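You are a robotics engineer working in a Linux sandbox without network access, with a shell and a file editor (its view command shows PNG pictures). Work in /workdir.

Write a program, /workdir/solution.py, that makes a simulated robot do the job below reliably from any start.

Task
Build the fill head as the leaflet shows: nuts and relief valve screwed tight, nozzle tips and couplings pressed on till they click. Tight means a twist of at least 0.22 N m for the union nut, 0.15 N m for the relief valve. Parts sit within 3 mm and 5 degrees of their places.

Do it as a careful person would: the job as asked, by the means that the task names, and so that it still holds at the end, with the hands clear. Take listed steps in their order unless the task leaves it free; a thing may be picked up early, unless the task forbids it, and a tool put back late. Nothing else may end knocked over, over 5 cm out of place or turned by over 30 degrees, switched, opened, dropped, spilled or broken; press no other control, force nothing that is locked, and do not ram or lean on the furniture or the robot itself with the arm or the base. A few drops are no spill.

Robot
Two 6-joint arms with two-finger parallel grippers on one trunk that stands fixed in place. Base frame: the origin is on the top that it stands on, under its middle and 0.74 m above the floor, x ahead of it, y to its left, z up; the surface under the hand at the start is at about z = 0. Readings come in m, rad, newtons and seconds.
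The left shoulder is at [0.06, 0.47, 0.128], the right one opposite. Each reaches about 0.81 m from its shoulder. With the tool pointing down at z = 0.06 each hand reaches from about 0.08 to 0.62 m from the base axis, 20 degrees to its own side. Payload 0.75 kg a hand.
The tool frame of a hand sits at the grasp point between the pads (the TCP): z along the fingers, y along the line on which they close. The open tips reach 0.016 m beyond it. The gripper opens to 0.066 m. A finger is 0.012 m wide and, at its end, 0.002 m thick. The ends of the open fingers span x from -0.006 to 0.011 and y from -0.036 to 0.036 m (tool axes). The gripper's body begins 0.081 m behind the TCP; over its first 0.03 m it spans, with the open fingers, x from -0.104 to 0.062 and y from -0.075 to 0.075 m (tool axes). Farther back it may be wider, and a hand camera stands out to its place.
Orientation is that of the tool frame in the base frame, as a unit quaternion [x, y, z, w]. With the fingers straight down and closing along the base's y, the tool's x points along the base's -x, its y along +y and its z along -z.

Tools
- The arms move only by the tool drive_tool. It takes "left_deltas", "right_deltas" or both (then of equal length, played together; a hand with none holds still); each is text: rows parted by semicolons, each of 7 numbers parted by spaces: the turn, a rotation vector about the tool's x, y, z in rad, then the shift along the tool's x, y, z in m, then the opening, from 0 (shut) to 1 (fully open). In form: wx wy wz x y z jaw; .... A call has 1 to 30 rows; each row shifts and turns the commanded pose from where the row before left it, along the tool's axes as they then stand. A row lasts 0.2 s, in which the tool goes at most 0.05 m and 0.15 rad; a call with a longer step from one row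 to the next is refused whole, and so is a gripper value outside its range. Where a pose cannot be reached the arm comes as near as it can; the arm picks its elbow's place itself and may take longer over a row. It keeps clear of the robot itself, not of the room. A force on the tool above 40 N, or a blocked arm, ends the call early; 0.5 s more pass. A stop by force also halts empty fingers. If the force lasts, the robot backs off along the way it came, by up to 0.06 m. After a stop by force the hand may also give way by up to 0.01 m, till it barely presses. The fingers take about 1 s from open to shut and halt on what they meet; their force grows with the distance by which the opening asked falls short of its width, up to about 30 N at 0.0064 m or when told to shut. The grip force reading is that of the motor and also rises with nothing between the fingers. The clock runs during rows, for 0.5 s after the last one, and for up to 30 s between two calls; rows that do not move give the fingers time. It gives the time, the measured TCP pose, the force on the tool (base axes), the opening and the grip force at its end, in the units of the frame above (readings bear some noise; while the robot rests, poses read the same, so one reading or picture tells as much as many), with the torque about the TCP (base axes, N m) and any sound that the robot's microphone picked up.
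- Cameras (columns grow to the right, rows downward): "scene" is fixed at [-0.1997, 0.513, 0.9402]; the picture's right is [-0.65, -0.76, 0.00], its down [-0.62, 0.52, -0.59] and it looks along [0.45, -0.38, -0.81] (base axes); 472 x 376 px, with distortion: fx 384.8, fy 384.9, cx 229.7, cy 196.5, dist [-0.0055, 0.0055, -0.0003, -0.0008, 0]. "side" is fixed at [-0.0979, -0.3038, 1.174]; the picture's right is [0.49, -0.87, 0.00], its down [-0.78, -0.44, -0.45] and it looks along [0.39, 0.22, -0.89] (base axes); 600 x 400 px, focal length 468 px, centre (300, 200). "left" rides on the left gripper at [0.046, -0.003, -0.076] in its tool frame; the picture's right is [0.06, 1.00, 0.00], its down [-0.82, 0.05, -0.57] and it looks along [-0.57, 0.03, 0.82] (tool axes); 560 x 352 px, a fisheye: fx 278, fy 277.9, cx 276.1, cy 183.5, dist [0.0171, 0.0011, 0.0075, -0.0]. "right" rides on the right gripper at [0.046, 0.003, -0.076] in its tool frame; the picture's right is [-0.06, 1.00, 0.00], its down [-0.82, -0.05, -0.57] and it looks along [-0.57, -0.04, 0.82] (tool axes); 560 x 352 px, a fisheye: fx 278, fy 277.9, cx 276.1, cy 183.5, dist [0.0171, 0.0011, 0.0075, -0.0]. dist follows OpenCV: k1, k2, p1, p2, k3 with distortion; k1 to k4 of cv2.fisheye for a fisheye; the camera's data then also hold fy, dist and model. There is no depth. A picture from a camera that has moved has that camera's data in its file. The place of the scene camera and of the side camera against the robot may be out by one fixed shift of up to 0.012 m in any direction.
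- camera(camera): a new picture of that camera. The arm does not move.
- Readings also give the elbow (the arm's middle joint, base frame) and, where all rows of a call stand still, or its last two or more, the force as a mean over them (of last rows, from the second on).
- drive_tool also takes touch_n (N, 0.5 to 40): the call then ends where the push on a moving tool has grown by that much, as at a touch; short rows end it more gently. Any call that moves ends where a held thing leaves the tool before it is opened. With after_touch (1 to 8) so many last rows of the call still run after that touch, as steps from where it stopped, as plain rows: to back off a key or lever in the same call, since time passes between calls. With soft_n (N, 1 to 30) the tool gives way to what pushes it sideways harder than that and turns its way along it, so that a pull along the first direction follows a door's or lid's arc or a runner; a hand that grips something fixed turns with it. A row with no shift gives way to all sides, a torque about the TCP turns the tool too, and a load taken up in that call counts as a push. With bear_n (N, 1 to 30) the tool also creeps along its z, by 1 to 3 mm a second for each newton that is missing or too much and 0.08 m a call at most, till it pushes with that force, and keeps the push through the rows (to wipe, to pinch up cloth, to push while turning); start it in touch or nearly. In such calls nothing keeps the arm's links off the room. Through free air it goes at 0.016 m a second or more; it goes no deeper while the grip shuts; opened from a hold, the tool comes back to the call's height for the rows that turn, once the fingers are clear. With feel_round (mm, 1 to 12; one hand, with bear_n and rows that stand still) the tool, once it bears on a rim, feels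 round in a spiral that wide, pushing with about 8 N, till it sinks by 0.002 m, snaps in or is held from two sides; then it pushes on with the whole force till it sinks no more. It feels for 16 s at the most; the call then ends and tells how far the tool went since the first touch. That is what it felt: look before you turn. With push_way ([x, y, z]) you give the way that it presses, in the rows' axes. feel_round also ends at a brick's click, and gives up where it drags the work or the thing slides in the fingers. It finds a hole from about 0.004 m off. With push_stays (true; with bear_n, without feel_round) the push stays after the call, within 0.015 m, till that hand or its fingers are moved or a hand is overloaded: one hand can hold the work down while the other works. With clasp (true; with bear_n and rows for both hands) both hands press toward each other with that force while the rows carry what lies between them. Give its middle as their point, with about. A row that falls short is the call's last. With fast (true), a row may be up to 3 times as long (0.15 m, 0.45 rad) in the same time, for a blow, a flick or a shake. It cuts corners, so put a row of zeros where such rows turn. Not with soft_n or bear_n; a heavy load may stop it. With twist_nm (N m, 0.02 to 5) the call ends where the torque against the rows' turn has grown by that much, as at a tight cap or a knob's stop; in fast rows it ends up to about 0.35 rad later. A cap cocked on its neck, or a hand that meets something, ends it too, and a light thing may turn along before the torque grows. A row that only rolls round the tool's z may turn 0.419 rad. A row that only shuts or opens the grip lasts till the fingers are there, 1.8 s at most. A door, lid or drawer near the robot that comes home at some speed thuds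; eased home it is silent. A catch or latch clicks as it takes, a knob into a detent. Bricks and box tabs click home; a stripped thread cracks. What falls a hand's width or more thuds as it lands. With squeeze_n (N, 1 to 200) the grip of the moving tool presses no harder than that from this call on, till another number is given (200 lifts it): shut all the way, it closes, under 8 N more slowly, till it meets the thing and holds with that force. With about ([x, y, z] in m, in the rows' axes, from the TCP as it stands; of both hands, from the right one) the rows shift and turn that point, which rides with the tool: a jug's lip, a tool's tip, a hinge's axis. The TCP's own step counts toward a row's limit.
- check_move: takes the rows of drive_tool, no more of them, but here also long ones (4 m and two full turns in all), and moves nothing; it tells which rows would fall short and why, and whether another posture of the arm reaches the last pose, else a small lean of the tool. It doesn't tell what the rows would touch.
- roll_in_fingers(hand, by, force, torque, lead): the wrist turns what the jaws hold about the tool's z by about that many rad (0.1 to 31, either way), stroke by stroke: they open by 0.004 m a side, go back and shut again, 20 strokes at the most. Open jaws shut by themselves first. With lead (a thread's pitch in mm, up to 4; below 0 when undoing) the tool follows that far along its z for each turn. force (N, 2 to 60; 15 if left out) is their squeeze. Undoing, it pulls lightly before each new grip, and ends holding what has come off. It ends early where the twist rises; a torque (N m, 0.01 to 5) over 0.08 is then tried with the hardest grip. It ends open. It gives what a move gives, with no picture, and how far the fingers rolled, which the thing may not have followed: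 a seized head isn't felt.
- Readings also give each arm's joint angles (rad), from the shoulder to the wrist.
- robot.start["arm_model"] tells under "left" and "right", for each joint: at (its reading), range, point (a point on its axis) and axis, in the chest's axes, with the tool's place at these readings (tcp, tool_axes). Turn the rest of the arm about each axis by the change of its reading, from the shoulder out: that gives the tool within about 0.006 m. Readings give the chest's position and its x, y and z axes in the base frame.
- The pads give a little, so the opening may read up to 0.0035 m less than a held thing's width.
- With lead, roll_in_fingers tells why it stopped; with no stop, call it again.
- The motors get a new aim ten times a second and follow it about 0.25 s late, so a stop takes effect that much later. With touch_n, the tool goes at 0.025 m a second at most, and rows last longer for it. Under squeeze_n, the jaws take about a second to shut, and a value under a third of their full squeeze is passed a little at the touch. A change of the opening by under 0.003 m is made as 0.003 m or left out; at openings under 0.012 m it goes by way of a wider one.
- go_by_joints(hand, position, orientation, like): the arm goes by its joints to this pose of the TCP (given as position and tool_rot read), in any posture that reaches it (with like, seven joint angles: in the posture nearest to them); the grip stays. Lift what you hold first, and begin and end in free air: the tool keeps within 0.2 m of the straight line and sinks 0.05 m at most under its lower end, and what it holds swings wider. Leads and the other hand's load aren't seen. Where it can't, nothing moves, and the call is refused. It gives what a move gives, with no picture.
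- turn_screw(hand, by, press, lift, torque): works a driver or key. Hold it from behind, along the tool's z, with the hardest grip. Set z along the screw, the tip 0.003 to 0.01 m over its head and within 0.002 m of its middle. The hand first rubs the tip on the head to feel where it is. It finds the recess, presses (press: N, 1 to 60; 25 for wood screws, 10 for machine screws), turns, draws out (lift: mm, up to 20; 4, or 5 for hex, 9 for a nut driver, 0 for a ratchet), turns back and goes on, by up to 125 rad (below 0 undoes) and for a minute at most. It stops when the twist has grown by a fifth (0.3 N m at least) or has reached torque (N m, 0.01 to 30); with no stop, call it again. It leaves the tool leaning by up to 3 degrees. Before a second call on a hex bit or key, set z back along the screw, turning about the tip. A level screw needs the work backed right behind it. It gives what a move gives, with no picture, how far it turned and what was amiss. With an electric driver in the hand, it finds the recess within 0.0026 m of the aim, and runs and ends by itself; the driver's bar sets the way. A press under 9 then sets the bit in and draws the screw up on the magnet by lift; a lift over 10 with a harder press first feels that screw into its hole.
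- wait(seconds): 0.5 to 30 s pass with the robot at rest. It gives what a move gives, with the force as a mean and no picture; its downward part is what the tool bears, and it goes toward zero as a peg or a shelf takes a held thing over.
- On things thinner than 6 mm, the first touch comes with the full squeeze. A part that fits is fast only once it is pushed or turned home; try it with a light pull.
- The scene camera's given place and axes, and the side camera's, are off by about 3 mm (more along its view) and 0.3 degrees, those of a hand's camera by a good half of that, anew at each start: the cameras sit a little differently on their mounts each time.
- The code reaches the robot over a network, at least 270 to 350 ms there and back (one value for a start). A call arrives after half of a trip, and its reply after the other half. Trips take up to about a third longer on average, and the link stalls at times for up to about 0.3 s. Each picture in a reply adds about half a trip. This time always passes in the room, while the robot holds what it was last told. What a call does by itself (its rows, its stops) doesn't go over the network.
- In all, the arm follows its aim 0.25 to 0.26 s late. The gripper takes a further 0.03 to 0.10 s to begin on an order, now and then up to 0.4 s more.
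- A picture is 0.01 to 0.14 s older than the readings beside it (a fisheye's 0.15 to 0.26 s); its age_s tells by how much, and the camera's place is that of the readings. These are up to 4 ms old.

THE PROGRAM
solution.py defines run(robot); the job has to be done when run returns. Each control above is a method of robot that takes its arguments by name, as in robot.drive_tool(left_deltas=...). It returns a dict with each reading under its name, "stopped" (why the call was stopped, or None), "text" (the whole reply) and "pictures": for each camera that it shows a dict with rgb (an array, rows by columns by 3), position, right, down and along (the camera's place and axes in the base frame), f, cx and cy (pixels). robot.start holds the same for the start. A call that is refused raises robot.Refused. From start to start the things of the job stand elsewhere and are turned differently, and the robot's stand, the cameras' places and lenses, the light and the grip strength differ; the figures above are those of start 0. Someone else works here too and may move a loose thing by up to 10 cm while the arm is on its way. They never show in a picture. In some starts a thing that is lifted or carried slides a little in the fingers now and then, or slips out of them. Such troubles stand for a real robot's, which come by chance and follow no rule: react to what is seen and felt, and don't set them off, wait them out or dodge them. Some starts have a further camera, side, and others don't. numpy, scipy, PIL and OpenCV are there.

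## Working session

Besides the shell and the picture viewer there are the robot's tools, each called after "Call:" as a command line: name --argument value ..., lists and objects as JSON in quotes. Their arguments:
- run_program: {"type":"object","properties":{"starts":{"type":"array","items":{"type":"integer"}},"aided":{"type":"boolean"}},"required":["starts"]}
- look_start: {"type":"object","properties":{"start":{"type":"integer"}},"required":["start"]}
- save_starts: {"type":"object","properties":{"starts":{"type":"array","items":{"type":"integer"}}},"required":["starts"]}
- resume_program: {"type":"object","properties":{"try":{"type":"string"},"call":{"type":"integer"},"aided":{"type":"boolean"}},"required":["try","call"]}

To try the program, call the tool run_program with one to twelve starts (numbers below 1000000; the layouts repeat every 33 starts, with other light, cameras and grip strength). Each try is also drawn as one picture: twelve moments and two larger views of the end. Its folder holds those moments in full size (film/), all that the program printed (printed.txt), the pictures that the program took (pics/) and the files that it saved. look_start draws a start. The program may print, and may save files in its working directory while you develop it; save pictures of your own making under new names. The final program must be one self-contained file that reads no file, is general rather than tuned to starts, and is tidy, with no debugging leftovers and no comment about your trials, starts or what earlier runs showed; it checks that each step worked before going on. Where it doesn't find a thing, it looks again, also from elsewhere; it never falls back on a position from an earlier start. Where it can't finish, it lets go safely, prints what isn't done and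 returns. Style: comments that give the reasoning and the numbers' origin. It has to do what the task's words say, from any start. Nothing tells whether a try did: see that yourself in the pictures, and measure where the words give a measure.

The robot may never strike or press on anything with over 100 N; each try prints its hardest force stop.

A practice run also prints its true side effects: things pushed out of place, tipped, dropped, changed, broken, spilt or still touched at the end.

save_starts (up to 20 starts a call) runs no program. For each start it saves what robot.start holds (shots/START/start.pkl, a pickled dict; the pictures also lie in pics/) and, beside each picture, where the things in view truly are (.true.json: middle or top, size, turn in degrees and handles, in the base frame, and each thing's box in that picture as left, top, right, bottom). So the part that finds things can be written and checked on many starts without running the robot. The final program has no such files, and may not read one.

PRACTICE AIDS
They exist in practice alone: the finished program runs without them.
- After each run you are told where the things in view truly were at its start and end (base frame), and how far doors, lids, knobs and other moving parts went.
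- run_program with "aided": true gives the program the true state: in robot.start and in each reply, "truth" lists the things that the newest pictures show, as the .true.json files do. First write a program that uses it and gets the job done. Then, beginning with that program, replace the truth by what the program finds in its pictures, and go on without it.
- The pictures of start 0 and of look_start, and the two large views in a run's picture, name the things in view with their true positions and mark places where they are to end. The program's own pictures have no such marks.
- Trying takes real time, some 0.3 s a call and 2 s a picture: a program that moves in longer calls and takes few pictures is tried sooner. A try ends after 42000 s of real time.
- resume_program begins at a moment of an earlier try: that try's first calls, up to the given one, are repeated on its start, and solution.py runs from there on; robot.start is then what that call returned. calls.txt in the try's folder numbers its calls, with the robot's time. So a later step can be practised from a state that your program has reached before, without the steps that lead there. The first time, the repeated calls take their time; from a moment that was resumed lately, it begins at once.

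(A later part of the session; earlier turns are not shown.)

```bash
cd /workdir; cat src/30_camera.py src/35_plan.py
```

```text
# --------------------------------------------------------------------------
# Hand camera pictures, and fitting a model's edges to them.
# --------------------------------------------------------------------------

# Corners of the finger on the tool's +y side, y counted from the pad at the tip.
FINGER = MM * np.array([[-1.5, 0, 15.7], [8.7, 0, 15.7], [-24.4, 6.2, -48.6], [17.7, 22.4, -30.3],
                        [-1.5, 2, 15.7], [8.7, 2, 15.7], [-19, 23, -30], [17.7, 4.5, -30.3],
                        [-27, 28, -49], [29, 28, -48], [29, 6.2, -48], [-19, 30, -73], [-19, 7, -73],
                        [20, 30, -73], [20, 7, -73]])
FULL_OPENING = 66.1 * MM


def finger_corners(width, side):
    return (FINGER + width / 2 * Y) * [1, side, 1]


def finger_edges(width):
    """The edges near the fingers' ends that the hand camera sees against the room."""
    found = []
    for side in (1, -1):
        far_tip, near_tip, inner, outer = finger_corners(width, side)[:4]
        found += [line_edge(far_tip, (far_tip + inner) / 2, -side * Y, DARK, 2 * MM),
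                  line_edge(far_tip, near_tip, -side * Y, DARK, 1.5 * MM),
                  line_edge(near_tip, 0.3 * near_tip + 0.7 * outer, Z, DARK, 2.5 * MM)]
    return np.vstack(found)


def picture_pose(picture):
    u, _, v = np.linalg.svd(np.array([picture["right"], picture["down"], picture["along"]], float).T)
    return frame(u @ v, picture["position"])


def sample(image, uv):
    flat = uv.astype(np.float32).reshape(len(uv), -1, 2)
    values = cv2.remap(image, flat, None, cv2.INTER_LINEAR, borderMode=cv2.BORDER_REPLICATE)
    return values.reshape(uv.shape[:-1] + image.shape[2:])


class View:
    """One fisheye picture. pose is the camera's in the room, mount its pose in the tool."""

    def __init__(self, picture, pose, mount, width, table_tint):
        self.rgb = picture["rgb"].astype(np.float32)
        self.focal = np.array([picture["f"], picture.get("fy", picture["f"])])
        self.centre = np.array([picture["cx"], picture["cy"]])
        self.bend = np.r_[np.asarray(picture["dist"])[::-1], 1.0]
        self.pose, self.mount, self.table_tint = pose, mount, table_tint
        rows, columns = self.rgb.shape[:2]
        # The lens leaves the corners black, and an edge needs some pixels on both sides.
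        self.lit = np.zeros((rows, columns), np.uint8)
        self.lit[4:-4, 4:-4] = 1
        v, u = np.mgrid[:rows, :columns]
        self.lit[np.hypot(u - columns / 2, v - rows / 2) > 0.53 * columns] = 0
        self.free = self.lit.copy()
        for side in (1, -1):
            self.blank(self.cover([apply(pose @ invert(mount), finger_corners(width, side))]))

    def cover(self, pieces):
        """The pixels that these convex bodies, each given by corners in the room, cover."""
        mask = np.zeros_like(self.lit)
        for corners in pieces:
            if len(corners) < 20:       # the lens bends long edges
                s = np.linspace(0, 0.5, 5)[:, None, None, None]
                corners = (corners[:, None] * s + corners * (1 - s)).reshape(-1, 3)
            cv2.fillConvexPoly(mask, cv2.convexHull(np.round(8 * self.pixels(corners)).astype(np.int32)), 1, shift=3)
        return mask

    def blank(self, mask, margin=2):
        self.free[cv2.dilate(mask, np.ones((2 * margin + 1,) * 2, np.uint8)) > 0] = 0

    def tint(self):
        """How much greener than red, and than blue, each pixel is, whatever its brightness."""
        level = np.log(cv2.GaussianBlur(self.rgb, (0, 0), 0.7) + 8)
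        return level[..., 1:2] - level[..., ::2]

    def foreign(self):
        """0 where a pixel has the table's green, 1 where it is grey or of another colour."""
        return np.clip(((self.table_tint - self.tint()) / [0.2, 0.3]).max(-1), 0, 1)

    def project(self, points):
        r = np.hypot(points[..., 0], points[..., 1]) + 1e-12
        theta = np.minimum(np.arctan2(r, points[..., 2]), 1.7)
        return points[..., :2] * (theta * np.polyval(self.bend, theta ** 2) / r)[..., None] * self.focal + self.centre

    def pixels(self, points):
        """Where points of the room show in the picture."""
        return self.project(apply(invert(self.pose), points))

    def rays(self, uv):
        """The directions in the room in which these pixels look."""
        xy = (np.asarray(uv, float) - self.centre) / self.focal
        theta = bent = norm(xy)
        for _ in range(5):
            theta = bent / np.polyval(self.bend, theta ** 2)
        rays = np.concatenate([unit(xy) * np.sin(theta)[..., None], np.cos(theta)[..., None]], -1)
        return rays @ self.pose[:3, :3].T

    def at_height(self, uv, z):
        rays = self.rays(uv)
        return self.pose[:3, 3] + rays * ((z - self.pose[2, 3]) / np.minimum(rays[..., 2:], -1e-3))

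    def shows(self, uv, mask=None):
        mask = self.free if mask is None else mask
        u, v = np.moveaxis(np.clip(np.round(uv), 0, np.array(mask.shape[::-1]) - 1).astype(int), -1, 0)
        return mask[v, u] > 0


class Fit:
    """The pose of a model that best explains the picture, given a guess and its spread.

    guess is the model's pose in the camera, covariance that of a twist in the model's axes,
    and edges_from(eye) lists the edges to be seen from a point given in those axes.
    """

    NOISE = 3.0      # grey levels a pixel: a weaker step may be the grain of the picture

    def __init__(self, view, guess, covariance, edges_from, mask=None):
        self.view, self.guess, self.edges_from, self.mask = view, guess, edges_from, mask
        self.prior = np.linalg.inv(covariance)
        self.twist, self.covariance, self.pose = np.zeros(6), covariance, guess
        self.matched, self.share, self.quality, self.merit = 0, 0.0, 0.0, -np.inf
        edges, uv, normals, slopes = self.in_view(guess)
        self.count = len(edges)
        if len(edges) < 8:
            return
        doubt = np.sqrt(np.percentile(np.einsum("ni,ij,nj->n", slopes, covariance, slopes), 80))
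        if doubt < 1.5:
            self.refine(np.zeros(6), (4, 3, 2))
            return
        for start in self.starts(edges, normals, covariance, doubt):
            self.refine(start, (np.clip(doubt, 4, 12), np.clip(doubt / 2, 3, 6), 3, 2, 2))

    def in_view(self, pose):
        """The visible edge samples, their pixels and normals, and how a twist moves them."""
        edges = self.edges_from(invert(pose)[:3, 3])
        uv = self.view.project(apply(pose, edges[:, :3]))
        seen = self.view.shows(uv, self.mask)
        edges, uv = edges[seen], uv[seen]
        points = edges[:, :3]
        flow = (self.view.project(apply(pose, points[:, None] + 1e-5 * np.eye(3))) - uv[:, None]) / 1e-5
        normals = unit(np.einsum("ni,nij->nj", edges[:, 3:6], flow))[:, ::-1] * [1, -1]
        shift = np.einsum("nij,nj->ni", flow, normals)
        side = np.where((shift * edges[:, 6:9]).sum(1, keepdims=True) < 0, -1, 1)
        return edges, uv, normals * side, np.c_[np.cross(points, shift), shift] * side

    @staticmethod
    def strength(change, colour):
        """How strongly a change of colour (inner minus outer side) is of the wanted kind."""
        return np.where(colour.any(-1), (change * colour).sum(-1), np.maximum(norm(change) / 1.7, change @ NOT_GREEN))

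    def starts(self, edges, normals, covariance, doubt, tries=1500):
        """The few best of many poses drawn from the spread, judged on a blurred picture."""
        blur = float(np.clip(doubt / 4, 1, 5))
        image = cv2.GaussianBlur(self.view.rgb, (0, 0), blur)
        every = slice(None, None, max(1, len(edges) // 70))
        edges, normals = edges[every], normals[every]
        twists = np.random.default_rng(0).normal(0, 1.2, (tries, 6)) @ np.linalg.cholesky(covariance).T
        turns = Rotation.from_rotvec(twists[:, :3]).as_matrix()
        uv = self.view.project(apply(self.guess, edges[:, :3] @ turns.transpose(0, 2, 1) + twists[:, None, 3:]))
        step = self.strength(sample(image, uv - blur * normals) - sample(image, uv + blur * normals), edges[:, 9:])
        score = np.where(self.view.shows(uv, self.mask), np.tanh(step / 25), 0.2).sum(1)
        return [np.zeros(6)] + list(twists[np.argsort(-score)[:4]])

    def search(self, uv, normals, colour, reach):
        """The offset along each normal of the best edge within reach, and its strength."""
        s = np.arange(-round(reach) - 1, round(reach) + 1.1, 0.5)
        line = uv[:, None] + normals[:, None] * s[:, None]
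        across = normals[:, None, ::-1] * [1, -1]
        values = sum(sample(self.view.rgb, line + k * across) for k in (-1, 0, 1)) / 3
        change = cv2.GaussianBlur(values[:, :-2] - values[:, 2:], (5, 1), 1.0)
        step, s, k = self.strength(change, colour[:, None]), s[1:-1], np.arange(len(uv))
        peak = (step[:, 1:-1] >= step[:, :-2]) & (step[:, 1:-1] > step[:, 2:])
        merit = np.sqrt(np.maximum(step[:, 1:-1], 0)) * peak * np.exp(-0.5 * (s[1:-1] / reach) ** 2)
        i = merit.argmax(1) + 1
        before, top, after = step[k, i - 1], step[k, i], step[k, i + 1]
        fine = np.clip(0.5 * (before - after) / np.minimum(before - 2 * top + after, -1e-6), -1, 1)
        return s[i] + 0.5 * fine, top * peak[k, i - 1]

    def refine(self, twist, reaches):
        pose = self.guess @ from_twist(twist)
        for reach in reaches:
            edges, uv, normals, slopes = self.in_view(pose)
            if len(edges) < 8:
                return
            offset, step = self.search(uv, normals, edges[:, 9:], reach)
            # Samples scatter by 0.3 pixel, and neighbours share their errors.
            trust = np.clip(step / self.NOISE - 1, 0, 1) / (0.3 ** 2 * (1 + len(edges) / 25))
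            move = np.zeros(6)
            for softness in np.geomspace(reach, max(0.9, reach / 4), 5):
                weight = trust / (1 + ((offset - slopes @ move) / softness) ** 2) ** 2
                information = slopes.T @ (slopes * weight[:, None]) + self.prior
                move = np.linalg.solve(information, slopes.T @ (weight * offset) - self.prior @ twist)
            pose = pose @ from_twist(move)
            twist = to_twist(invert(self.guess) @ pose)
        miss = offset - slopes @ move
        quality = np.tanh(step / (3 * self.NOISE)) * np.exp(-0.5 * (miss / 0.7) ** 2)
        merit = (quality - 0.25).sum() - 0.5 * twist @ self.prior @ twist
        if merit > self.merit:
            good = (abs(miss) < 1) & (step > 1.5 * self.NOISE)
            self.merit, self.matched, self.share, self.quality = merit, good.sum(), good.mean(), quality.mean()
            self.twist, self.pose, self.covariance = twist, pose, np.linalg.inv(information)
            self.samples = np.c_[uv + normals * offset[:, None], good]

    def surprise(self):
        """How many standard deviations the pose found lies from the guess."""
        return np.sqrt(self.twist @ self.prior @ self.twist)


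# --------------------------------------------------------------------------
# Finding things: the pictures are laid over each other in a plan of the table.
# --------------------------------------------------------------------------

class Plan:
    """The table from above, at the height of the parts' middles, averaged over the views."""

    STEP, HEIGHT = 2 * MM, 14 * MM

    def __init__(self, views, known, low=(-0.08, -0.74), high=(0.72, 0.64)):
        self.low = np.array(low)
        x, y = np.meshgrid(*(np.arange(a, b, self.STEP) for a, b in zip(low, high)), indexing="ij")
        self.points = np.stack([x, y, 0 * x + self.HEIGHT], -1)
        total = np.zeros(x.shape + (5,))
        for view in views:
            hidden = view.cover([piece for body in known for piece in body.pieces()])
            uv = view.pixels(self.points)
            # Views from straight above have the least parallax.
            weight = unit(view.pose[:3, 3] - self.points)[..., 2] ** 6 * view.shows(uv, view.free > hidden)
            layers = np.dstack([view.rgb, view.foreign(), np.ones(hidden.shape)]).astype(np.float32)
            total += weight[..., None] * np.dstack([sample(layers[..., :4], uv), np.ones(x.shape)])
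        self.seen = total[..., 4] > 0.03
        mean = total / (total[..., 4:] + 1e-6)
        self.rgb, foreign = mean[..., :3], mean[..., 3]
        # Glare pales the table; what is not table stands out from that.
        glare = cv2.medianBlur(np.uint8(255 * np.minimum(foreign, 0.6) * self.seen), 51) / 255
        self.taken = self.seen & (foreign > 0.55 + 0.4 * glare)

    def blobs(self, least):
        """The masks of the things in the plan, less their parts that are narrower than least."""
        holes, _ = label(~self.taken)
        solid = self.taken | (np.bincount(holes.ravel())[holes] * self.STEP ** 2 < 900 * MM ** 2)
        disc = cv2.getStructuringElement(cv2.MORPH_ELLIPSE, (round(least / self.STEP) | 1,) * 2)
        labels, count = label(cv2.morphologyEx(np.uint8(solid), cv2.MORPH_OPEN, disc, borderValue=0))
        return [blob for k in range(count) if (blob := labels == k + 1).sum() * self.STEP ** 2 > 130 * MM ** 2]

    def strike(self, pose, length, width):
        """Leave a rectangle out of the further search."""
        inside = (abs(apply(invert(pose), self.points)[..., :2]) < np.array([length, width]) / 2 + self.STEP).all(-1)
        self.seen[inside] = self.taken[inside] = False

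    def rectangle(self, blob):
        """The pose (x along its length) and the sides of the least rectangle round a blob."""
        corners = cv2.boxPoints(cv2.minAreaRect(np.float32(self.points[blob][:, :2])))
        short, long = sorted(corners[[1, 3]] - corners[0], key=norm)
        return frame(rot_z(heading(long)), np.r_[corners.mean(0), 0]), norm(long), norm(short)

    def hue(self, blob):
        """The name of a blob's colour, and its brightness against the table round it."""
        table = np.median(self.rgb[binary_dilation(blob, iterations=12) & self.seen & ~self.taken], 0)
        colour = np.median(self.rgb[binary_erosion(blob)], 0)
        red, _, blue = np.log((colour + 8) / (colour[1] + 8)) - np.log((table + 8) / (table[1] + 8)) - [0.23, 0, 0.13]
        name = "blue" if blue - red > 0.45 else "grey" if red - blue < 0.45 else "brass" if red < -0.55 * blue else "orange"
        return name, colour.sum() / table.sum()

    def apart(self, blob):
        """Whether bare table is seen round most of a blob."""
        ring = binary_dilation(np.pad(blob, 4), iterations=4) & ~binary_dilation(np.pad(blob, 4))
        return np.pad(self.seen & ~self.taken, 4)[ring].mean() > 0.4

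    def guesses(self, blob, kind):
        """The resting poses of this kind of part, with how well each one's outline matches the blob."""
        points = self.points[blob][:, :2]
        centre = points.mean(0)
        cells = tuple(np.clip(np.round((points - centre) / self.STEP).astype(int) + 40, 0, 80).T)
        for rest in kind.rests:
            for yaw in np.arange(0, 6.28, np.pi / 12) if np.sin(rest) > 0.1 else [0]:
                template, offset = silhouette(kind, rest, yaw)
                shared = template[cells].sum()
                yield shared / (template.sum() + len(points) - shared), kind.resting(rest, yaw, centre - offset)


@lru_cache(None)
def silhouette(kind, rest, yaw):
    """A part from above in the plan's cells, centred, and its centre's offset from the part's middle."""
    def draw(middle):
        fine = np.zeros((324, 324), np.float32)
        for piece in Body(kind, kind.resting(rest, yaw, middle)).pieces():
            cv2.fillConvexPoly(fine, cv2.convexHull(np.int32(np.round(piece[:, 1::-1] * 4 / Plan.STEP + 161.5))), 1)
        return fine
    offset = (np.argwhere(draw(np.zeros(2))).mean(0) - 161.5) * Plan.STEP / 4
    return cv2.resize(draw(-offset), (81, 81), interpolation=cv2.INTER_AREA), offset


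def resting_spread(pose, middle, shift, yaw, height=0.7 * MM, lean=0.01):
    """The spread of a thing's pose on the table, for twists in its own axes."""
    carry = carry_over(invert(pose) @ frame(at=middle))
    return carry @ spread(lean, lean, yaw, shift, shift, height) @ carry.T


def refine(body, middle, edges_from, views, others, shift, yaw):
    """Fit a body on the table in one view after the other. Gives the share of its edges found."""
    matched = samples = 0
    for view in views:
        near = [b for b in others if b is not body and b.distance(middle[None])[0] < 0.12]
        fit = Fit(view, invert(view.pose) @ body.pose, resting_spread(body.pose, middle, shift, yaw),
                  unhidden(edges_from, body.pose, near))
        if fit.matched >= 10:
            matched, samples = matched + fit.quality * fit.matched / fit.share, samples + fit.matched / fit.share
            if fit.share > 0.5:
                body.pose, shift, yaw = view.pose @ fit.pose, min(shift, 1.5 * MM), min(yaw, 0.06)
    return matched / (samples + 5)


def best_views(views, point, count):
    """The views that show this point from nearest and most steeply, the best one last."""
    def worth(view):
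        sight = view.pose[:3, 3] - point
        ring = circle_edge(point, 20 * MM, ANY, 8)[:, :3]
        return view.shows(view.pixels(ring)).mean() ** 3 * unit(sight)[2] ** 2 / norm(sight)
    return sorted(views, key=worth)[-count:]


def clarity(body, views, others, shift=2.5 * MM):
    """How clearly, from 0 to 1, the views show a part or the rack about where it is thought to be."""
    if body.shape is RACK:
        middle = body.pose[:3, 3]
        return refine(body, middle, lambda eye: block_edges(RACK, eye), best_views(views, middle, 3), others, shift, 0.03)
    return refine(body, body.middle(), body.shape.edges, best_views(views, body.middle(), 2), others, shift, 0.15)


def identify(plan, blob, kinds, views, others):
    """The parts of these kinds, in resting poses, that a blob may be; each with its clarity."""
    hue, shade = plan.hue(blob)
    guesses = sorted(((match, kind, pose) for kind in kinds if kind.hue == hue for match, pose in plan.guesses(blob, kind)),
                     key=lambda guess: -guess[0])
    parts = []
    for match, kind, pose in guesses:
        if match < max(0.4, guesses[0][0] - 0.15) or len(parts) == 5:
            break
        if not any(kind is other.shape and pose[:3, 2] @ other.pose[:3, 2] > 0.92 for other in parts):
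            parts.append(Part(kind, pose, shade=shade))
    return [(clarity(part, views, others), part) for part in parts]
```

```bash
cd /workdir; cat src/45_space.py src/50_cell.py
```

```text
# --------------------------------------------------------------------------
# Free space.
# --------------------------------------------------------------------------

# Behind the fingers, in tool axes: their rail, the fisheye on its bracket, a second
# camera's housing, and motor with wrist. Last the forearm, in its own axes.
HAND_BODY = [Hull(Box(*ends).corners) for ends in (
    ((-20, -77, -104), (30, 77, -79)), ((-40, -50, -125), (30, 50, -85)), ((30, -12, -110), (62, 12, -72)),
    ((-124, -24, -140), (-30, 24, -92)), ((-36, -42, -230), (42, 42, -100)))]
FOREARM_BODY = Hull(Box((-32, -40, -300), (32, 40, 30)).corners)
POLE = Turned([(60, 0), (60, 45), (40, 45), (40, 600)])
ARM_BASE, BASE_BOX = Turned([(103, 0), (103, 8), (72, 79), (42, 79), (42, 190)]), Box((-195, -52, 0), (-60, 52, 65))
# The robot keeps its hand, as read, out of this cylinder round the arm's base (probed with check_move).
KEEP_OUT = Turned([(120, 0), (120, 78)])
# The other arm, roughly: upper arm, forearm and hand, each in its own axes.
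LIMBS = Box((-40, -50, 0), (90, 50, 340)), Box((-40, -50, 0), (40, 50, 300)), Box((-125, -80, -230), (65, 80, 20))


@lru_cache(None)
def hand_hulls(width_mm):
    return [Hull(finger_corners(width_mm * MM, side)) for side in (1, -1)] + HAND_BODY


class Space:
    """Tells how near an arm comes to a set of bodies and to the table."""

    FAR = 30 * MM

    def __init__(self, bodies, floor=0.0):
        self.columns, self.floor = np.vstack([body.skin() for body in bodies]).T.copy(), floor
        self.squares = (self.columns ** 2).sum(0)

    def around(self, T, z):
        """The points within 0.2 m of a place on a frame's z axis, as columns in that frame's axes."""
        centre = T[:3, 3] + z * T[:3, 2]
        near = self.squares - 2 * centre @ self.columns < 0.2 ** 2 - centre @ centre
        return T[:3, :3].T @ (self.columns.compress(near, 1) - T[:3, 3:])

    def gap(self, arm, q, width, load=None):
        """load is a hull that rides with the tool. The fingertips may come close to the table."""
        _, _, wrist, tool = (shifted(T, arm.state[arm.BASE]) for T in arm.links(q + arm.state[arm.OFFSETS]))
        hand = hand_hulls(round(width / MM))
        hulls, points = hand + ([load] if load else []), self.around(tool, -0.08)
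        heights = [(hull.corners @ tool[2, :3]).min() + tool[2, 3] - self.floor for hull in hulls]
        gap = min(min(heights[:2]) + 5 * MM, *heights[2:], FOREARM_BODY.gap(self.around(wrist, -0.13), self.FAR))
        for hull in hulls:
            gap = hull.gap(points, gap)
        if norm((tool[:3, 3] - arm.shoulder)[:2]) < 0.27 and tool[2, 3] < 0.14:
            barred = apply(invert(arm.forward(q)), KEEP_OUT.skin + arm.shoulder * [1, 1, 0]).T.copy()
            for hull in hand:
                gap = hull.gap(barred, gap)
        return gap

    def passes(self, arm, path, width, load, margin):
        """Whether the joint path keeps the margin; near its ends, only as much as they have."""
        first, last = (self.gap(arm, q, width, load) - 2 * MM for q in (path[0], path[-1]))
        for a, b in zip(path, path[1:]):
            count = 1 + int(sweep(b - a) / 0.03)
            for q in np.linspace(a, b, count, endpoint=False)[::-1]:
                needed = min(margin, first + 5 * margin * sweep(q - path[0]), last + 5 * margin * sweep(q - path[-1]))
                if self.gap(arm, q, width, load) < needed:
                    return False
        return True

    def route(self, arm, goal, width, load=None, margin=20 * MM):
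        """Joint values that lead to the goal: straight if that is free, else over the top."""
        start, rng = arm.q, np.random.default_rng(0)
        if self.passes(arm, [start, goal], width, load, margin):
            return [goal]
        lifts = [(0.05, 0), (0.1, 0), (0.1, 0.08), (0.18, 0.03), (0.26, 0.05), (0.26, 0.18)]
        for attempt in range(120):
            up, back = lifts[attempt % len(lifts)]
            vias = [raised(arm, start, up, back), raised(arm, goal, up, back)]
            if attempt >= len(lifts):
                detour = np.mean(vias, 0) + rng.normal(0, 1, 6) * [0.3, 0.25, 0.25, 0.3, 0.3, 0.6]
                vias = [vias[0]] * rng.integers(2) + [np.clip(detour, LOWEST, HIGHEST)] + [vias[1]] * rng.integers(2)
            if self.passes(arm, [start, *vias, goal], width, load, margin * (1 - attempt / 140)):
                return [*vias, goal]
        raise Trouble("no free way for the " + arm.side + " arm")


def sweep(change):
    """About how far any point of the hand goes for this change of the joints."""
    return norm(change * [0.55, 0.55, 0.4, 0.17, 0.22, 0.13])


def raised(arm, q, up, back):
    """The posture with the wrist higher and drawn back, and the tool turned as little as may be."""
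    T = arm.forward(q)
    wrist = T[:3, 3] - HAND * T[:3, 2] - arm.shoulder
    height = min(wrist[2] + up, max(wrist[2], 0.46))
    out = np.clip(norm(wrist[:2]) - back, min(norm(wrist[:2]), 0.25), np.sqrt(0.59 ** 2 - height ** 2))
    lifted = arm.inverse(shifted(T, np.r_[unit(wrist[:2]) * out, height] - wrist))
    return q if lifted is None else np.clip(lifted, LOWEST, HIGHEST)
# --------------------------------------------------------------------------
# The work cell: what stands where, and looking at it.
# --------------------------------------------------------------------------

# The line of sight (tool axes) through the middle of the picture's part above the fingers.
SIGHT = unit(np.array([-0.3, 0, 0.95]))
# The tallest loose things, the tubes in their rack, stay below this.
UNSEEN_HEIGHT = 135 * MM
# A thing is there if it shows with this clarity; the bare table gives about half of it.
CLEAR = 0.3


def table_tint(view):
    """The tint of the bare table, which fills most of a picture taken from high up."""
    tint = view.tint()[(view.free > 0) & (view.rgb[..., 1] > 40)]
    tint = tint[tint[:, 1] > -0.1]
    return np.median(tint[tint[:, 0] > np.percentile(tint[:, 0], 90) - 0.1], 0)


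class Cell:
    def __init__(self, robot):
        self.robot = robot
        self.arms = [Arm(robot, "left"), Arm(robot, "right")]
        self.manifold = None
        self.plate, self.parts, self.rack, self.seats = [], [], [], leaflet_steps()
        # Until the table has been surveyed, tubes may stand anywhere and the leaflet anywhere behind.
        self.floor, self.rng = UNSEEN_HEIGHT, np.random.default_rng(0)
        self.leaflet = [Body(Box((0, -550, 0), (10, 550, 270)), frame(at=0.5 * X))]

    def bodies(self, without=()):
        stand = [Body(shape, frame(at=(arm.shoulder + arm.state[arm.BASE]) * [1, 1, 0]))
                 for arm in self.arms for shape in (ARM_BASE, BASE_BOX)]
        return [b for b in [Body(POLE, frame())] + stand + self.plate + self.rack + self.leaflet + self.parts
                if b not in without]

    def other(self, arm):
        return self.arms[arm is self.arms[0]]

    def space(self, arm, without=()):
        upper, fore, _, tool = self.other(arm).links(self.other(arm).q)
        limbs = [Body(shape, pose) for shape, pose in zip(LIMBS, (upper, fore, tool))]
        return Space(self.bodies([arm.held, *without]) + limbs, self.floor)

    def travel(self, arm, goal):
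        arm.above = None
        load = arm.held and Hull(apply(arm.grip, arm.held.shape.skin))
        path = self.space(arm).route(arm, goal, max(arm.width, arm.jaw * FULL_OPENING), load)
        if not arm.follow(path):
            raise Trouble("stopped on the way: " + arm.reply["stopped"])

    def viewpoint(self, arm, target, azimuth, tilt, distance):
        """The joints at which the hand camera has the target in the free part of its picture."""
        turn = tool_turn(azimuth, tilt)
        return arm.joints_for(frame(turn, target - turn @ (distance * SIGHT + arm.given_mount[:3, 3])), False)

    # ---- the manifold, and the arms' errors

    def find_manifold(self, view):
        """Its place in a plan of the picture: a grey rectangle of its size with table beside it."""
        step = 4 * MM
        x, y = np.meshgrid(np.arange(0.1, 0.48, step), np.arange(-0.45, 0.45, step), indexing="ij")
        uv = view.pixels(np.stack([x, y, 0 * x + PLATE_TOP], -1))
        grey = sample(view.foreign().astype(np.float32), uv) * (sample(view.rgb, uv)[..., 0] > 55)
        vote = ((2 * grey - 1) * view.shows(uv)).astype(np.float32)
        size = np.round((PLATE.high - PLATE.low)[1::-1] / step).astype(int)
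        inner, outer = (cv2.boxFilter(vote, -1, tuple(size + k), normalize=False) for k in (0, 12))
        score = (2 * inner - outer) / size.prod()
        best = np.unravel_index(score.argmax(), score.shape)
        return frame(at=(x[best], y[best], 0)) if score[best] > 0.85 else None

    def landmarks(self, arm):
        """The edges of the manifold and of the tubes that stand in it, as far as nothing hides them."""
        if arm.held:
            arm.held.pose = arm.tool() @ arm.grip
        near = [b for b in self.bodies(self.plate[:6] + self.leaflet) if norm(b.pose[:2, 3] - self.manifold[:2, 3]) < 0.3]
        sources = [unhidden(manifold_edges, self.manifold, near)]
        for seat in self.seats:
            if seat.kind is TUBE and seat.part:
                sources.append(unhidden(lambda eye, at=seat.place: moved_edges(frame(at=at), TUBE.edges(eye - at)[::2]),
                                        self.manifold, [body for body in near if body is not seat.part] + self.plate[:1]))
        return lambda eye: np.vstack([source(eye) for source in sources])

    def sight_manifold(self, arm, view=None):
        """Take a picture and correct the arm's model by where the manifold shows in it."""
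        view = view or arm.look()
        sensitivity = arm.sensitivity(self.manifold)
        covariance = sensitivity @ arm.covariance @ sensitivity.T + spread(*[3e-4] * 3, *[0.1 * MM] * 3)
        fit = Fit(view, invert(view.pose) @ self.manifold, covariance, self.landmarks(arm))
        view.fixed = fit.matched >= 25 and fit.share > 0.6 and fit.surprise() < 5
        if view.fixed:
            arm.learn(sensitivity, fit)
            view.pose, view.mount = arm.tool() @ arm.mount(), arm.mount()
        view.fit = fit
        return view

    def sight_loose(self, arm, part, shift):
        """Find a part near where it is thought to rest. Its known height also corrects the arm's model."""
        view, middle = self.sight_manifold(arm), part.middle()
        sensitivity = arm.sensitivity(part.pose)
        covariance = sensitivity @ arm.covariance @ sensitivity.T + resting_spread(part.pose, middle, shift, 0.1, 0.5 * MM)
        near = [body for body in self.bodies([part]) if body.distance(middle[None])[0] < 0.12]
        fit = Fit(view, invert(view.pose) @ part.pose, covariance, unhidden(part.shape.edges, part.pose, near))
        if fit.matched < 10 or fit.quality < CLEAR:
            part.state = "lost"
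            raise Trouble("the " + part.shape.name + " is not where it was")
        arm.learn(sensitivity, fit)
        part.pose = arm.tool() @ arm.mount() @ fit.pose

    def place_manifold(self, pose):
        self.manifold = pose
        pieces = [(PLATE, 0 * Z), (BRACKETS, 0 * Z), *((PORT, place) for place in PORT_PLACES),
                  (POST, BEER_PLACE), (STUD, STUD_PLACE), (POST, GAS_PLACE)]
        self.plate = [Body(shape, shifted(pose, place)) for shape, place in pieces]

    def calibrate(self, arm):
        """Look at the manifold from high up in postures that differ as much as they can."""
        rng, space, first = self.rng, self.space(arm), self.manifold is None
        if first:
            # The manifold is put where the first picture has it; the base's place takes up the error.
            arm.covariance[arm.BASE, arm.BASE] += spread(0.03, 0.03, 0)
        postures = []
        while len(postures) < 60:
            target = (0.3 * X if first else self.manifold[:3, 3]) + [0, rng.uniform(-0.05, 0.15) * arm.sign, PLATE_TOP]
            q = self.viewpoint(arm, target, rng.uniform(-np.pi, np.pi), rng.uniform(-0.7, 0.7), rng.uniform(0.2, 0.34))
            if q is not None and abs(q[5]) < 2.2 and abs(q[3]) < 1.3 and space.gap(arm, q, FULL_OPENING) >= space.FAR:
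                postures.append(q)
        postures.sort(key=lambda q: -(arm.forward(q) @ arm.given_mount)[2, 3] + 0.3 * arm.forward(q)[2, 2])
        done, tints, mounted = [], [], False
        while len(done) < 7:
            if len(postures) < 44:
                raise Trouble("the " + arm.side + " hand's camera doesn't make out the manifold")
            q = postures.pop(0)
            self.travel(arm, q)
            view = arm.look()
            mounted = mounted or arm.learn_mount(view)
            tints.append(table_tint(view))
            arm.table_tint = view.table_tint = np.median(tints, 0)
            if self.manifold is None and (pose := self.find_manifold(view)) is not None:
                self.place_manifold(pose)
            if self.manifold is not None and self.sight_manifold(arm, view).fixed:
                done.append(q)
                postures.sort(key=lambda p: -norm((p - np.array(done)) * [2, 1, 1, 1, 1, 0.4]).min())
        # Put the room's origin back where the robot has its own, as well as the arms so far tell.
        calibrated = [arm] if first else self.arms
        error = np.mean([each.state[each.BASE] for each in calibrated], 0) * [1, 1, 0]
        for each in calibrated:
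            each.state[each.BASE] -= error
        self.place_manifold(shifted(self.manifold, -error))

    def park(self, arm):
        q = arm.joints_for(frame(tool_turn(0.5 * arm.sign, 0), (0.3, 0.6 * arm.sign, 0.27)))
        if abs(q - arm.q).max() > 0.1:
            self.travel(arm, q)

    # ---- the loose things

    def survey_postures(self, arm, scatter):
        """High over the arm's half of the table, with the camera turned all ways."""
        stations, space = [(0.24, 0.20), (0.38, 0.16), (0.42, 0.36), (0.41, 0.56), (0.28, 0.62), (0.28, 0.40)], self.space(arm)
        for k, (x, y) in enumerate(stations):
            at = np.array([x, y * arm.sign, 0.23]) + scatter * self.rng.uniform(-1, 1, 3) * [0.05, 0.1, 0]
            for roll in np.array([-2.1, 0, 2.1])[::(-1) ** k] + scatter * self.rng.uniform(-0.7, 0.7):
                for tilt in (-0.15, 0, 0.15):
                    q = arm.joints_for(frame(tool_turn(heading(at - arm.shoulder) + roll, tilt), at))
                    if q is not None and space.gap(arm, q, FULL_OPENING) > 20 * MM:
                        yield q
                        break

    def missing(self):
        """The kinds of part of which fewer are known than the leaflet needs."""
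        return list(Counter(seat.kind for seat in self.seats) - Counter(part.shape for part in self.parts))

    def survey(self):
        """Look the table over; while parts are missing, again from other places."""
        views, self.floor = [], UNSEEN_HEIGHT
        for attempt in range(3):
            for arm in self.arms:
                arm.jaw = 1.0
                for q in self.survey_postures(arm, attempt > 0):
                    self.travel(arm, q)
                    views.append(self.sight_manifold(arm))
                self.park(arm)
            self.take_stock(views)
            if not self.missing():
                break
        self.floor = 0.0

    def take_stock(self, views):
        """Keep what is still seen in its place, and look for the rest where the table isn't bare."""
        self.rack = [rack for rack in self.rack if clarity(rack, views, self.bodies(), 1.5 * MM) > CLEAR]
        self.parts = [part for part in self.parts if part.state == "fitted"
                      or part.state == "loose" and clarity(part, views, self.bodies(), 1.5 * MM) > CLEAR]
        known = self.bodies(self.leaflet)
        plan, found = Plan(views, known), []
        # The rack is the narrowest thing that is wider than a bell.
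        for blob in plan.blobs(55 * MM):
            pose, length, width = plan.rectangle(blob)
            if 0.39 < length < 0.48 and 0.5 < pose[0, 3] < 0.8 and width > 0.08:
                turn = rot_z((heading(pose[:3, 1]) + np.pi / 2) % np.pi - np.pi / 2)
                foot = frame(turn, pose[:3, 3] - turn[:, 0] * width / 2)
                self.leaflet = [Body(LEAFLET_FOOT, foot), Body(LEAFLET, foot @ frame(rot_y(LEAFLET_LEAN)))]
                plan.strike(pose, length, width)
            elif abs(length - 0.195) < 0.02 and abs(width - 0.067) < 0.015 and plan.apart(blob):
                self.rack = [Body(RACK, pose)]
                clarity(self.rack[0], views, known, 3 * MM)
                plan.strike(pose, length, width)
        for blob in plan.blobs(6 * MM):
            if plan.rectangle(blob)[1] < 0.13 and plan.apart(blob):
                found += identify(plan, blob, self.missing(), views, known)
        for rack, place in product(self.rack, RACK_PLACES):
            tube = Part(TUBE, frame(at=apply(rack.pose, place)))
            found.append((clarity(tube, views, known + self.rack, 1 * MM), tube))
        for value, part in sorted(found, key=lambda each: -each[0]):
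            vacant = all(norm(part.middle() - other.middle()) > 15 * MM for other in self.parts)
            if value > CLEAR and vacant and part.shape in self.missing():
                self.parts.append(part)
```

```bash
cd /workdir; cat src/55_grasps.py src/58_ways.py src/60_hands.py
```

```text
# --------------------------------------------------------------------------
# Choosing grips. The parts are round, so a grip is given by its style and
# by the hand's spin about the part's axis.
# --------------------------------------------------------------------------

# As a rule the pads close across the part's axis at its waist, and the hand leans from that axis.
# A part that lies against something is pinched wherever there is room: askew, at any share of its length.
Style = namedtuple("Style", "lean skew share", defaults=[0, None])
STYLES = [Style(np.radians(lean)) for lean in [0, 180] + [
    side * lean for lean in (12, 25, 37, 45, 52, 62, 76, 90, 106, 120, 135, 155) for side in (1, -1)]]
PINCHES = [Style(*each) for each in product(np.radians([55, 72, 90, 108, 125, 135]), np.arange(16) * np.pi / 8, (0.2, 0.5, 0.8))]
SPINS = np.arange(24) * np.pi / 12
# The point (tool axes) that grips: in the pads' middle, 6 mm short of their ends.
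PAD = np.array([3.5, 0, 10]) * MM
# Beyond this tilt of the hand its body meets the table or the manifold.
MOST_TILT = 1.1
# A push at a greater lean bends the wrist too much to stay straight.
MOST_PRESSING_LEAN = 0.5
# What a hand must keep from other things at a grip; it is placed to about 1.5 mm.
LEAST_GAP, EASY_GAP = 2.5 * MM, 12 * MM
# What it is worth to save setting a part down once more, against tilt (rad) and tight gaps.
LEG_COST = 3
# The room between each open finger and the part, and what it costs to have less of it.
SPARES = (5 * MM, 0), (2.5 * MM, 1.5)


@lru_cache(None)
def grip_for(kind, style):
    """A part's pose in the tool, and its width between the pads.

    At lean 0 its top points at the wrist; above 0, to the fisheye's side.
    """
    turn = rot_y(np.pi / 2 - style.lean) @ rot_z(style.skew) @ rot_y(np.pi / 2)
    if not style.share:
        return frame(turn, PAD - kind.waist * turn[:, 2]), kind.girth
    grip = frame(turn, PAD - style.share * kind.length * turn[:, 2])
    x, y, _ = (apply(grip, kind.skin) - PAD).T
    y = y[abs(x) < 12 * MM]
    return shifted(grip, -(y.max() + y.min()) / 2 * Y), np.ptp(y)


def strain(q):
    """A cost that grows near the joints' limits and the stretched elbow, where the arm is placed less well."""
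    cramped = np.maximum(0.3 - np.minimum(q - LOWEST, HIGHEST - q), 0).sum()
    return 0.3 * abs(q[3]) + 0.1 * abs(q[5]) + 4 * cramped + 2.5 * max(1.1 - q[2], 0)


Hold = namedtuple("Hold", "cost arm style grip tool width opening")
Leg = namedtuple("Leg", "cost start take goal give")


class Station:
    """A pose at which a part is taken up or set down, by a straight move of rise from above."""

    def __init__(self, planner, space, kind, pose, rise, seat=None):
        self.arms, self.failures = planner.arms, planner.failures
        self.space, self.kind, self.pose, self.rise = space, kind, pose, rise
        self.seat, self.holds = seat, {}

    def hold(self, arm, style):
        """The best way for this arm to hold the part here in this style; None if there is none."""
        if (arm, style) not in self.holds:
            self.holds[arm, style] = self.search(arm, style)
        return self.holds[arm, style]

    def search(self, arm, style):
        kind, standing = self.kind, abs(self.pose[2, 2]) > 0.99
        if style.share and standing and (self.pose[2, 2] > 0 or style.skew % np.pi):
            return None
        if self.seat and self.seat.pressed and abs(style.lean) > MOST_PRESSING_LEAN:
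            return None
        options, best, axis = [], None, along(self.pose[:3, 2], self.pose[:3, 3])
        grip, width = grip_for(kind, style)
        if style.share:     # the pads hold best square to the part, near its middle, and not on a cone
            radii = np.interp(style.share * kind.length + np.array([-MM, MM]), *kind.profile.T[::-1])
            doubt = 2 * abs(np.sin(2 * style.skew)) + 3 * abs(style.share - 0.5) + min(2 * np.ptp(radii) / MM, 4)
        else:               # at a lean of 0.47 the fisheye sees a part end on, and can't tell where a long one's foot is
            doubt = (kind.length / 0.09) ** 2 * np.exp(-((style.lean - 0.47) / 0.4) ** 2)
        # The fingers close along a level line: any line will do for a standing part.
        for spin in SPINS if standing else (0, np.pi):
            tool = axis @ frame(rot_z(spin)) @ invert(grip)
            tilt = np.arccos(-tool[2, 2].clip(-1, 1))
            if tilt < MOST_TILT and (q := arm.joints_for(tool, False)) is not None:
                cost = strain(q) + tilt + doubt + self.failures[kind, arm, style]
                options += [Hold(cost + extra, arm, style, grip, tool, width, width + 2 * spare)
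                            for spare, extra in SPARES if width + 2 * spare < FULL_OPENING]
        for option in sorted(options, key=lambda hold: hold.cost):
            if best and option.cost > best.cost:
                break
            gap = self.gap(option)
            cost = option.cost + 3 * max(0, 1 - gap / EASY_GAP)
            if gap > LEAST_GAP and (not best or cost < best.cost):
                best = option._replace(cost=cost)
        return best

    def gap(self, hold):
        """The least gap that the open hand keeps on its way down to a hold."""
        least = np.inf
        for height in np.linspace(0, self.rise, 2 + int(self.rise / (25 * MM))):
            q = hold.arm.joints_for(shifted(hold.tool, height * Z), False)
            least = min(least, 0 if q is None else self.space.gap(hold.arm, q, hold.opening))
            if least <= LEAST_GAP:
                break
        return least

    def link(self, other, styles=STYLES):
        """The best leg by which one arm brings the part from here to another station, or None."""
        first, second = sorted((self, other), key=lambda station: -len(station.holds))
        legs = [Leg(self.hold(*how).cost + other.hold(*how).cost, self, self.hold(*how), other, other.hold(*how))
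                for how in product(self.arms, styles) if first.hold(*how) and second.hold(*how)]
        return min(legs, key=lambda leg: leg.cost, default=None)


def cheapest(ways):
    return min(ways, key=lambda way: sum(leg.cost + LEG_COST for leg in way), default=None)


def plan_way(start, goal, stops):
    """The legs that bring a part from start to goal, set down at up to two of the stops between."""
    ways = [[leg] for leg in [start.link(goal)] if leg]
    if ways and ways[0][0].cost < LEG_COST + 2:
        return ways[0]
    if not any(start.hold(*how) for how in product(start.arms, STYLES)):
        return None
    firsts, lasts = [], []
    for stop in stops:
        last = stop.link(goal)
        first = start.link(stop) if last or len(firsts) < 12 else None
        firsts, lasts = firsts + [first] * bool(first), lasts + [last] * bool(last)
        if first and last:
            ways.append([first, last])
            if len(ways) > 8:
                break
    if not ways:
        for first, last in product(*(sorted(legs, key=lambda leg: leg.cost)[:8] for legs in (firsts, lasts))):
            if middle := first.goal.link(last.start):
                ways.append([first, middle, last])
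    return cheapest(ways)
class Planner(Cell):
    RISE = 40 * MM      # over a loose part: the fingers then clear its neighbours, and it fills the picture

    def __init__(self, robot):
        super().__init__(robot)
        # How often a grip (kind, arm, lean) has come to nothing; it costs that much more.
        self.failures = Counter()

    def seat_pose(self, seat, height=0.0):
        return shifted(self.manifold, seat.place + height * Z)

    def bare_spots(self, part):
        """Places on the table with room for a part and the fingers, spread out, the most useful first."""
        grid = np.array(list(product(np.arange(0.1, 0.5, 0.02), np.arange(-0.5, 0.5, 0.02), [10 * MM])))
        room = np.min([body.distance(grid) for body in self.bodies([part])], 0) - part.shape.length / 2
        grid, room = grid[room > 25 * MM], room[room > 25 * MM]
        # Both arms reach best in the middle, in front of the manifold.
        worth = np.minimum(room, 60 * MM) * 4 - norm(grid - 0.18 * X)
        spots = []
        for spot in grid[np.argsort(-worth)]:
            if all(norm(spot - other) > 0.05 + 0.12 * abs(spot[1]) for other in spots):
                spots.append(spot)
        return spots

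    def stops(self, part, space, rests, seat=None):
        """Stations at which a part may wait: a tube in a free port, anything on the table."""
        kind = part.shape
        for other in self.seats if kind is TUBE else ():
            inside = self.seat_pose(other, 30 * MM)[None, :3, 3]
            taken = any(each.distance(inside)[0] < 0 for each in self.parts if each.state != "held")
            if other.kind is TUBE and other is not seat and not taken:
                yield self.seat_station(other, space)
        for spot, rest in product(self.bare_spots(part), rests):
            for yaw in np.arange(12) * 5 * np.pi / 6 if rest else [0]:
                yield Station(self, space, kind, kind.resting(rest, yaw, spot), self.RISE)

    def seat_station(self, seat, space, rise=None):
        height = 0 if seat.pressed else seat.rest
        return Station(self, space, seat.kind, self.seat_pose(seat, height), rise or seat.entry - height + 15 * MM, seat)

    def way(self, part, seat):
        space = Space(self.bodies([part]))
        start = Station(self, space, part.shape, part.pose, self.RISE)
        return plan_way(start, self.seat_station(seat, space), self.stops(part, space, part.shape.rests[:2], seat))

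    def clearing(self, part):
        """A leg that brings a hemmed-in part, or else one of its neighbours, into the open; with that part."""
        near = [each for each in self.parts if each.state == "loose" and norm(each.middle() - part.middle()) < 0.1]
        for each in sorted(near, key=lambda each: norm(each.middle() - part.middle())):
            space = Space(self.bodies([each]))
            start = Station(self, space, each.shape, each.pose, self.RISE)
            # What stands on its head is laid on its side; no hand can turn it further in one go.
            stops = (stop for stop in self.stops(each, space, [np.pi / 2] if each.pose[2, 2] < -0.9 else each.shape.rests[:2])
                     if not stop.seat and norm(stop.pose[:3, 3] - part.middle()) > 0.1)
            legs = (start.link(stop, STYLES + PINCHES) for stop in stops)
            if legs := list(islice(filter(None, legs), 4)):
                return each, min(legs, key=lambda leg: leg.cost)
        return None, None

    def next_leg(self, seat):
        """The part to take up next for this seat, and where to bring it."""
        for part in self.candidates(seat):
            if way := self.way(part, seat):
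                return part, way[0]
        for blocked in self.candidates(seat):
            part, leg = self.clearing(blocked)
            if leg:
                return part, leg
        raise Trouble("there is no " + seat.kind.name + " that a hand can bring")

    def candidates(self, seat):
        """The loose parts that may go on a seat, the nearest first."""
        parts = [part for part in self.parts if part.shape is seat.kind and part.state == "loose"]
        if seat.kind is COUPLING:
            # The grey one goes on first, and is told by being the brighter of the two.
            return [] if COUPLING in self.missing() else [max(parts, key=lambda part: part.shade)]
        return sorted(parts, key=lambda part: norm(part.middle() - self.seat_pose(seat)[:3, 3]))
# --------------------------------------------------------------------------
# Taking parts up and setting them down.
# --------------------------------------------------------------------------

FULL_SQUEEZE = 200
# A free hand stays up to 5 mm above its aim. Aimed this far below, it bears with about 12 N.
BEARING = 7.5 * MM


class Hands(Planner):
    def line(self, arm, start, end):
        """The joints along a straight move of the tool; None if some of it is out of reach."""
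        move = to_twist(invert(start) @ end)
        count = 1 + int(norm(move[3:]) / (20 * MM) + norm(move[:3]) / 0.2)
        path = [arm.joints_for(start @ from_twist(move * (k + 1) / count)) for k in range(count)]
        return None if any(q is None for q in path) else path

    def glide(self, arm, end, step=12 * MM, **options):
        path = self.line(arm, arm.tool(arm.aim), end)
        if path is None:
            raise Trouble("out of the " + arm.side + " arm's reach")
        return arm.follow(path, step=step, **options)

    def go_to(self, arm, tool):
        q = arm.joints_for(tool)
        if q is None:
            raise Trouble("out of the " + arm.side + " arm's reach")
        self.park(self.other(arm))
        self.travel(arm, q)
        arm.above = tool

    def open_to(self, arm, opening):
        """Have the fingers open this wide before the next move, and whenever they have to back out."""
        arm.opening, arm.jaw = opening, opening / FULL_OPENING

    def back_out(self, arm):
        """Go straight up to the height from which the hand came down."""
        if not arm.held and arm.width < arm.opening - 2 * MM:
            arm.set_jaw(arm.opening)
        if arm.above is not None:
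            above, arm.above, tool = arm.above, None, arm.tool()
            straight = shifted(tool, max(above[2, 3] - tool[2, 3], 0) * Z)
            self.glide(arm, straight if self.line(arm, tool, straight) else above)

    def sight_held(self, arm, view, doubt=0.1):
        """Fit the held part in the picture; the pads leave it free to slide and swing between them.

        doubt is 1 for a new grip. A small part's distance and lean show only weakly, so a slip
        is believed only if it explains clearly more of the picture.
        """
        kind, camera = arm.held.shape, invert(view.mount)
        fingers = [Body(hull, frame()) for hull in hand_hulls(round(arm.width / MM) + 2)[:2]]
        carry = carry_over(invert(arm.grip) @ frame(at=PAD))
        spreads = doubt ** 2 * spread(0.012, 0.02, 0.012, 1.2 * MM, 0.4 * MM, 1.2 * MM), spread(0.01, 0.15, 0.01, 4 * MM, 0.3 * MM, 4 * MM)
        firm, slid = (Fit(view, camera @ arm.grip, carry @ each @ carry.T,
                          unhidden(kind.edges, arm.grip, fingers, 0.3 * MM), view.lit) for each in spreads)
        if slid.quality > firm.quality + 0.15 and slid.share > 0.4:
            arm.grip = view.mount @ slid.pose
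        elif doubt == 1 and firm.share > 0.5:
            arm.grip = view.mount @ firm.pose

    def take(self, part, hold, rise):
        arm, kind, expected = hold.arm, part.shape, part.pose
        self.open_to(arm, hold.opening)
        self.go_to(arm, shifted(hold.tool, rise * Z))
        self.sight_loose(arm, part, 2.5 * MM)
        # The hand follows the part's shift and, if it lies on its side, its turn.
        waists = [apply(pose, kind.waist * Z) for pose in (expected, part.pose)]
        turn = (heading(part.pose[:3, 2]) - heading(expected[:3, 2])) * (abs(expected[2, 2]) < 0.9)
        tool = frame(rot_z(turn), np.r_[waists[1][:2], waists[0][2]]) @ frame(at=-waists[0]) @ hold.tool
        self.glide(arm, shifted(tool, 4 * MM * Z))
        arm.home_in(shifted(tool, 4 * MM * Z), within=0.8 * MM)
        self.glide(arm, tool, free=False)
        arm.set_jaw(0, squeeze_n=FULL_SQUEEZE)
        # The pads give by up to 3.5 mm. A part that is pinched askew may swing round to any width.
        if not (3 * MM if hold.style.share else hold.width - 4.5 * MM) < arm.width < hold.width + 1.5 * MM:
            part.state = "lost"
            raise Trouble("the fingers didn't close on the " + kind.name)
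        arm.held, arm.style, part.state = part, hold.style, "held"
        arm.grip = invert(arm.tool()) @ tool @ hold.grip
        arm.grip[1, 3] = hold.grip[1, 3]
        self.glide(arm, shifted(tool, rise * Z))
        self.sight_held(arm, arm.look(), 1)

    def over(self, hold, height):
        """The tool's pose that has the held part at this height over where the hold was to put it."""
        grip = hold.arm.grip
        swing = Rotation.align_vectors([grip[:3, 2]], [hold.grip[:3, 2]])[0].as_matrix()
        return shifted(hold.tool @ hold.grip, height * Z) @ invert(frame(swing @ hold.grip[:3, :3], grip[:3, 3]))

    def height(self, hold, q=None):
        """How far the held part's foot is over where the hold was to put it."""
        return (hold.arm.tool(q) @ hold.arm.grip - hold.tool @ hold.grip)[2, 3]

    def hover(self, hold, height, aside=0):
        """Bring the held part's foot right over its place, by the manifold in the hand's pictures."""
        arm = hold.arm
        self.glide(arm, shifted(self.over(hold, height), aside))
        for _ in range(3):
            self.sight_held(arm, self.sight_manifold(arm))
            tool = shifted(self.over(hold, height), aside)
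            miss = norm(arm.miss(tool, arm.grip[:3, 3])[:2])
            arm.home_in(tool, arm.grip[:3, 3])
            if miss < 1.5 * MM:
                break

    def sink(self, hold, height, aside=0):
        """Go down step by step, till the part's foot is at this height (True) or bears on something."""
        arm, top, free = hold.arm, self.height(hold), max(hold.arm.thrust, 3)
        while (now := self.height(hold)) > height + 1 * MM:
            # Rims come near the start and the end of the way; between them it is quicker.
            stride = np.clip(min(top - now - 20 * MM, now - height - 20 * MM), 0, 25 * MM)
            aim = max(now - BEARING - stride, height - 0.5 * BEARING)
            if not self.glide(arm, shifted(self.over(hold, aim), aside), step=7 * MM, free=False):
                return False
            # Pushed hard against a rim, a part would creep on by sliding between the pads.
            if now - self.height(hold) < (2.5 if arm.thrust > free + 11 else 0.7) * MM:
                break
        return self.height(hold) < height + 3 * MM

    def gauge(self, arm, seat):
        """How high a part stands over its seat, by a picture from close by."""
        part, view = seat.part, self.sight_manifold(arm)
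        pose = self.seat_pose(seat, self.seat_height(seat))
        near = [b for b in self.bodies([part, *self.plate]) if b.distance(part.middle()[None])[0] < 0.12]
        fit = Fit(view, invert(view.pose) @ pose, spread(0.02, 0.02, 0.01, 0.7 * MM, 0.7 * MM, 3 * MM),
                  unhidden(part.shape.edges, pose, near))
        if fit.share < 0.4:
            raise Trouble("the " + seat.name + " isn't seen on its seat")
        part.pose = view.pose @ fit.pose
        return self.seat_height(seat)

    def seat_height(self, seat):
        return (seat.part.pose - self.seat_pose(seat))[2, 3]

    def let_go(self, hold, state):
        arm, part = hold.arm, hold.arm.held
        part.pose, part.state, arm.held = arm.tool() @ arm.grip, state, None
        arm.opening = hold.opening
        arm.set_jaw(hold.opening)
        return part

    def lay_down(self, hold, station):
        arm = hold.arm
        self.go_to(arm, self.over(hold, station.rise))
        self.sight_held(arm, self.sight_manifold(arm))
        self.glide(arm, self.over(hold, 4 * MM))
        self.sink(hold, -1 * MM)
        part = self.let_go(hold, "loose")
        self.back_out(arm)
        part.pose = station.pose
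        self.sight_loose(arm, part, 4 * MM)

    def insert(self, hold, station):
        """Bring the held part down on its seat, as far as it goes without force."""
        arm, seat = hold.arm, station.seat
        floor = (self.seat_pose(seat) - station.pose)[2, 3]
        self.go_to(arm, self.over(hold, station.rise))
        seat.begun = True
        for attempt in range(7):
            aside = rot_z(attempt * 2.2) @ X * 1.3 * MM * (attempt > 1)
            self.hover(hold, floor + seat.entry + 5 * MM, aside)
            if self.sink(hold, max(floor + seat.rest, 0), aside):
                return
        raise Trouble("the " + seat.name + " doesn't go on")

    def put_down(self, hold, station):
        """Leave the held part at a stop."""
        if not station.seat:
            return self.lay_down(hold, station)
        self.insert(hold, station)
        self.let_go(hold, "loose").pose = station.pose
        self.back_out(hold.arm)
```

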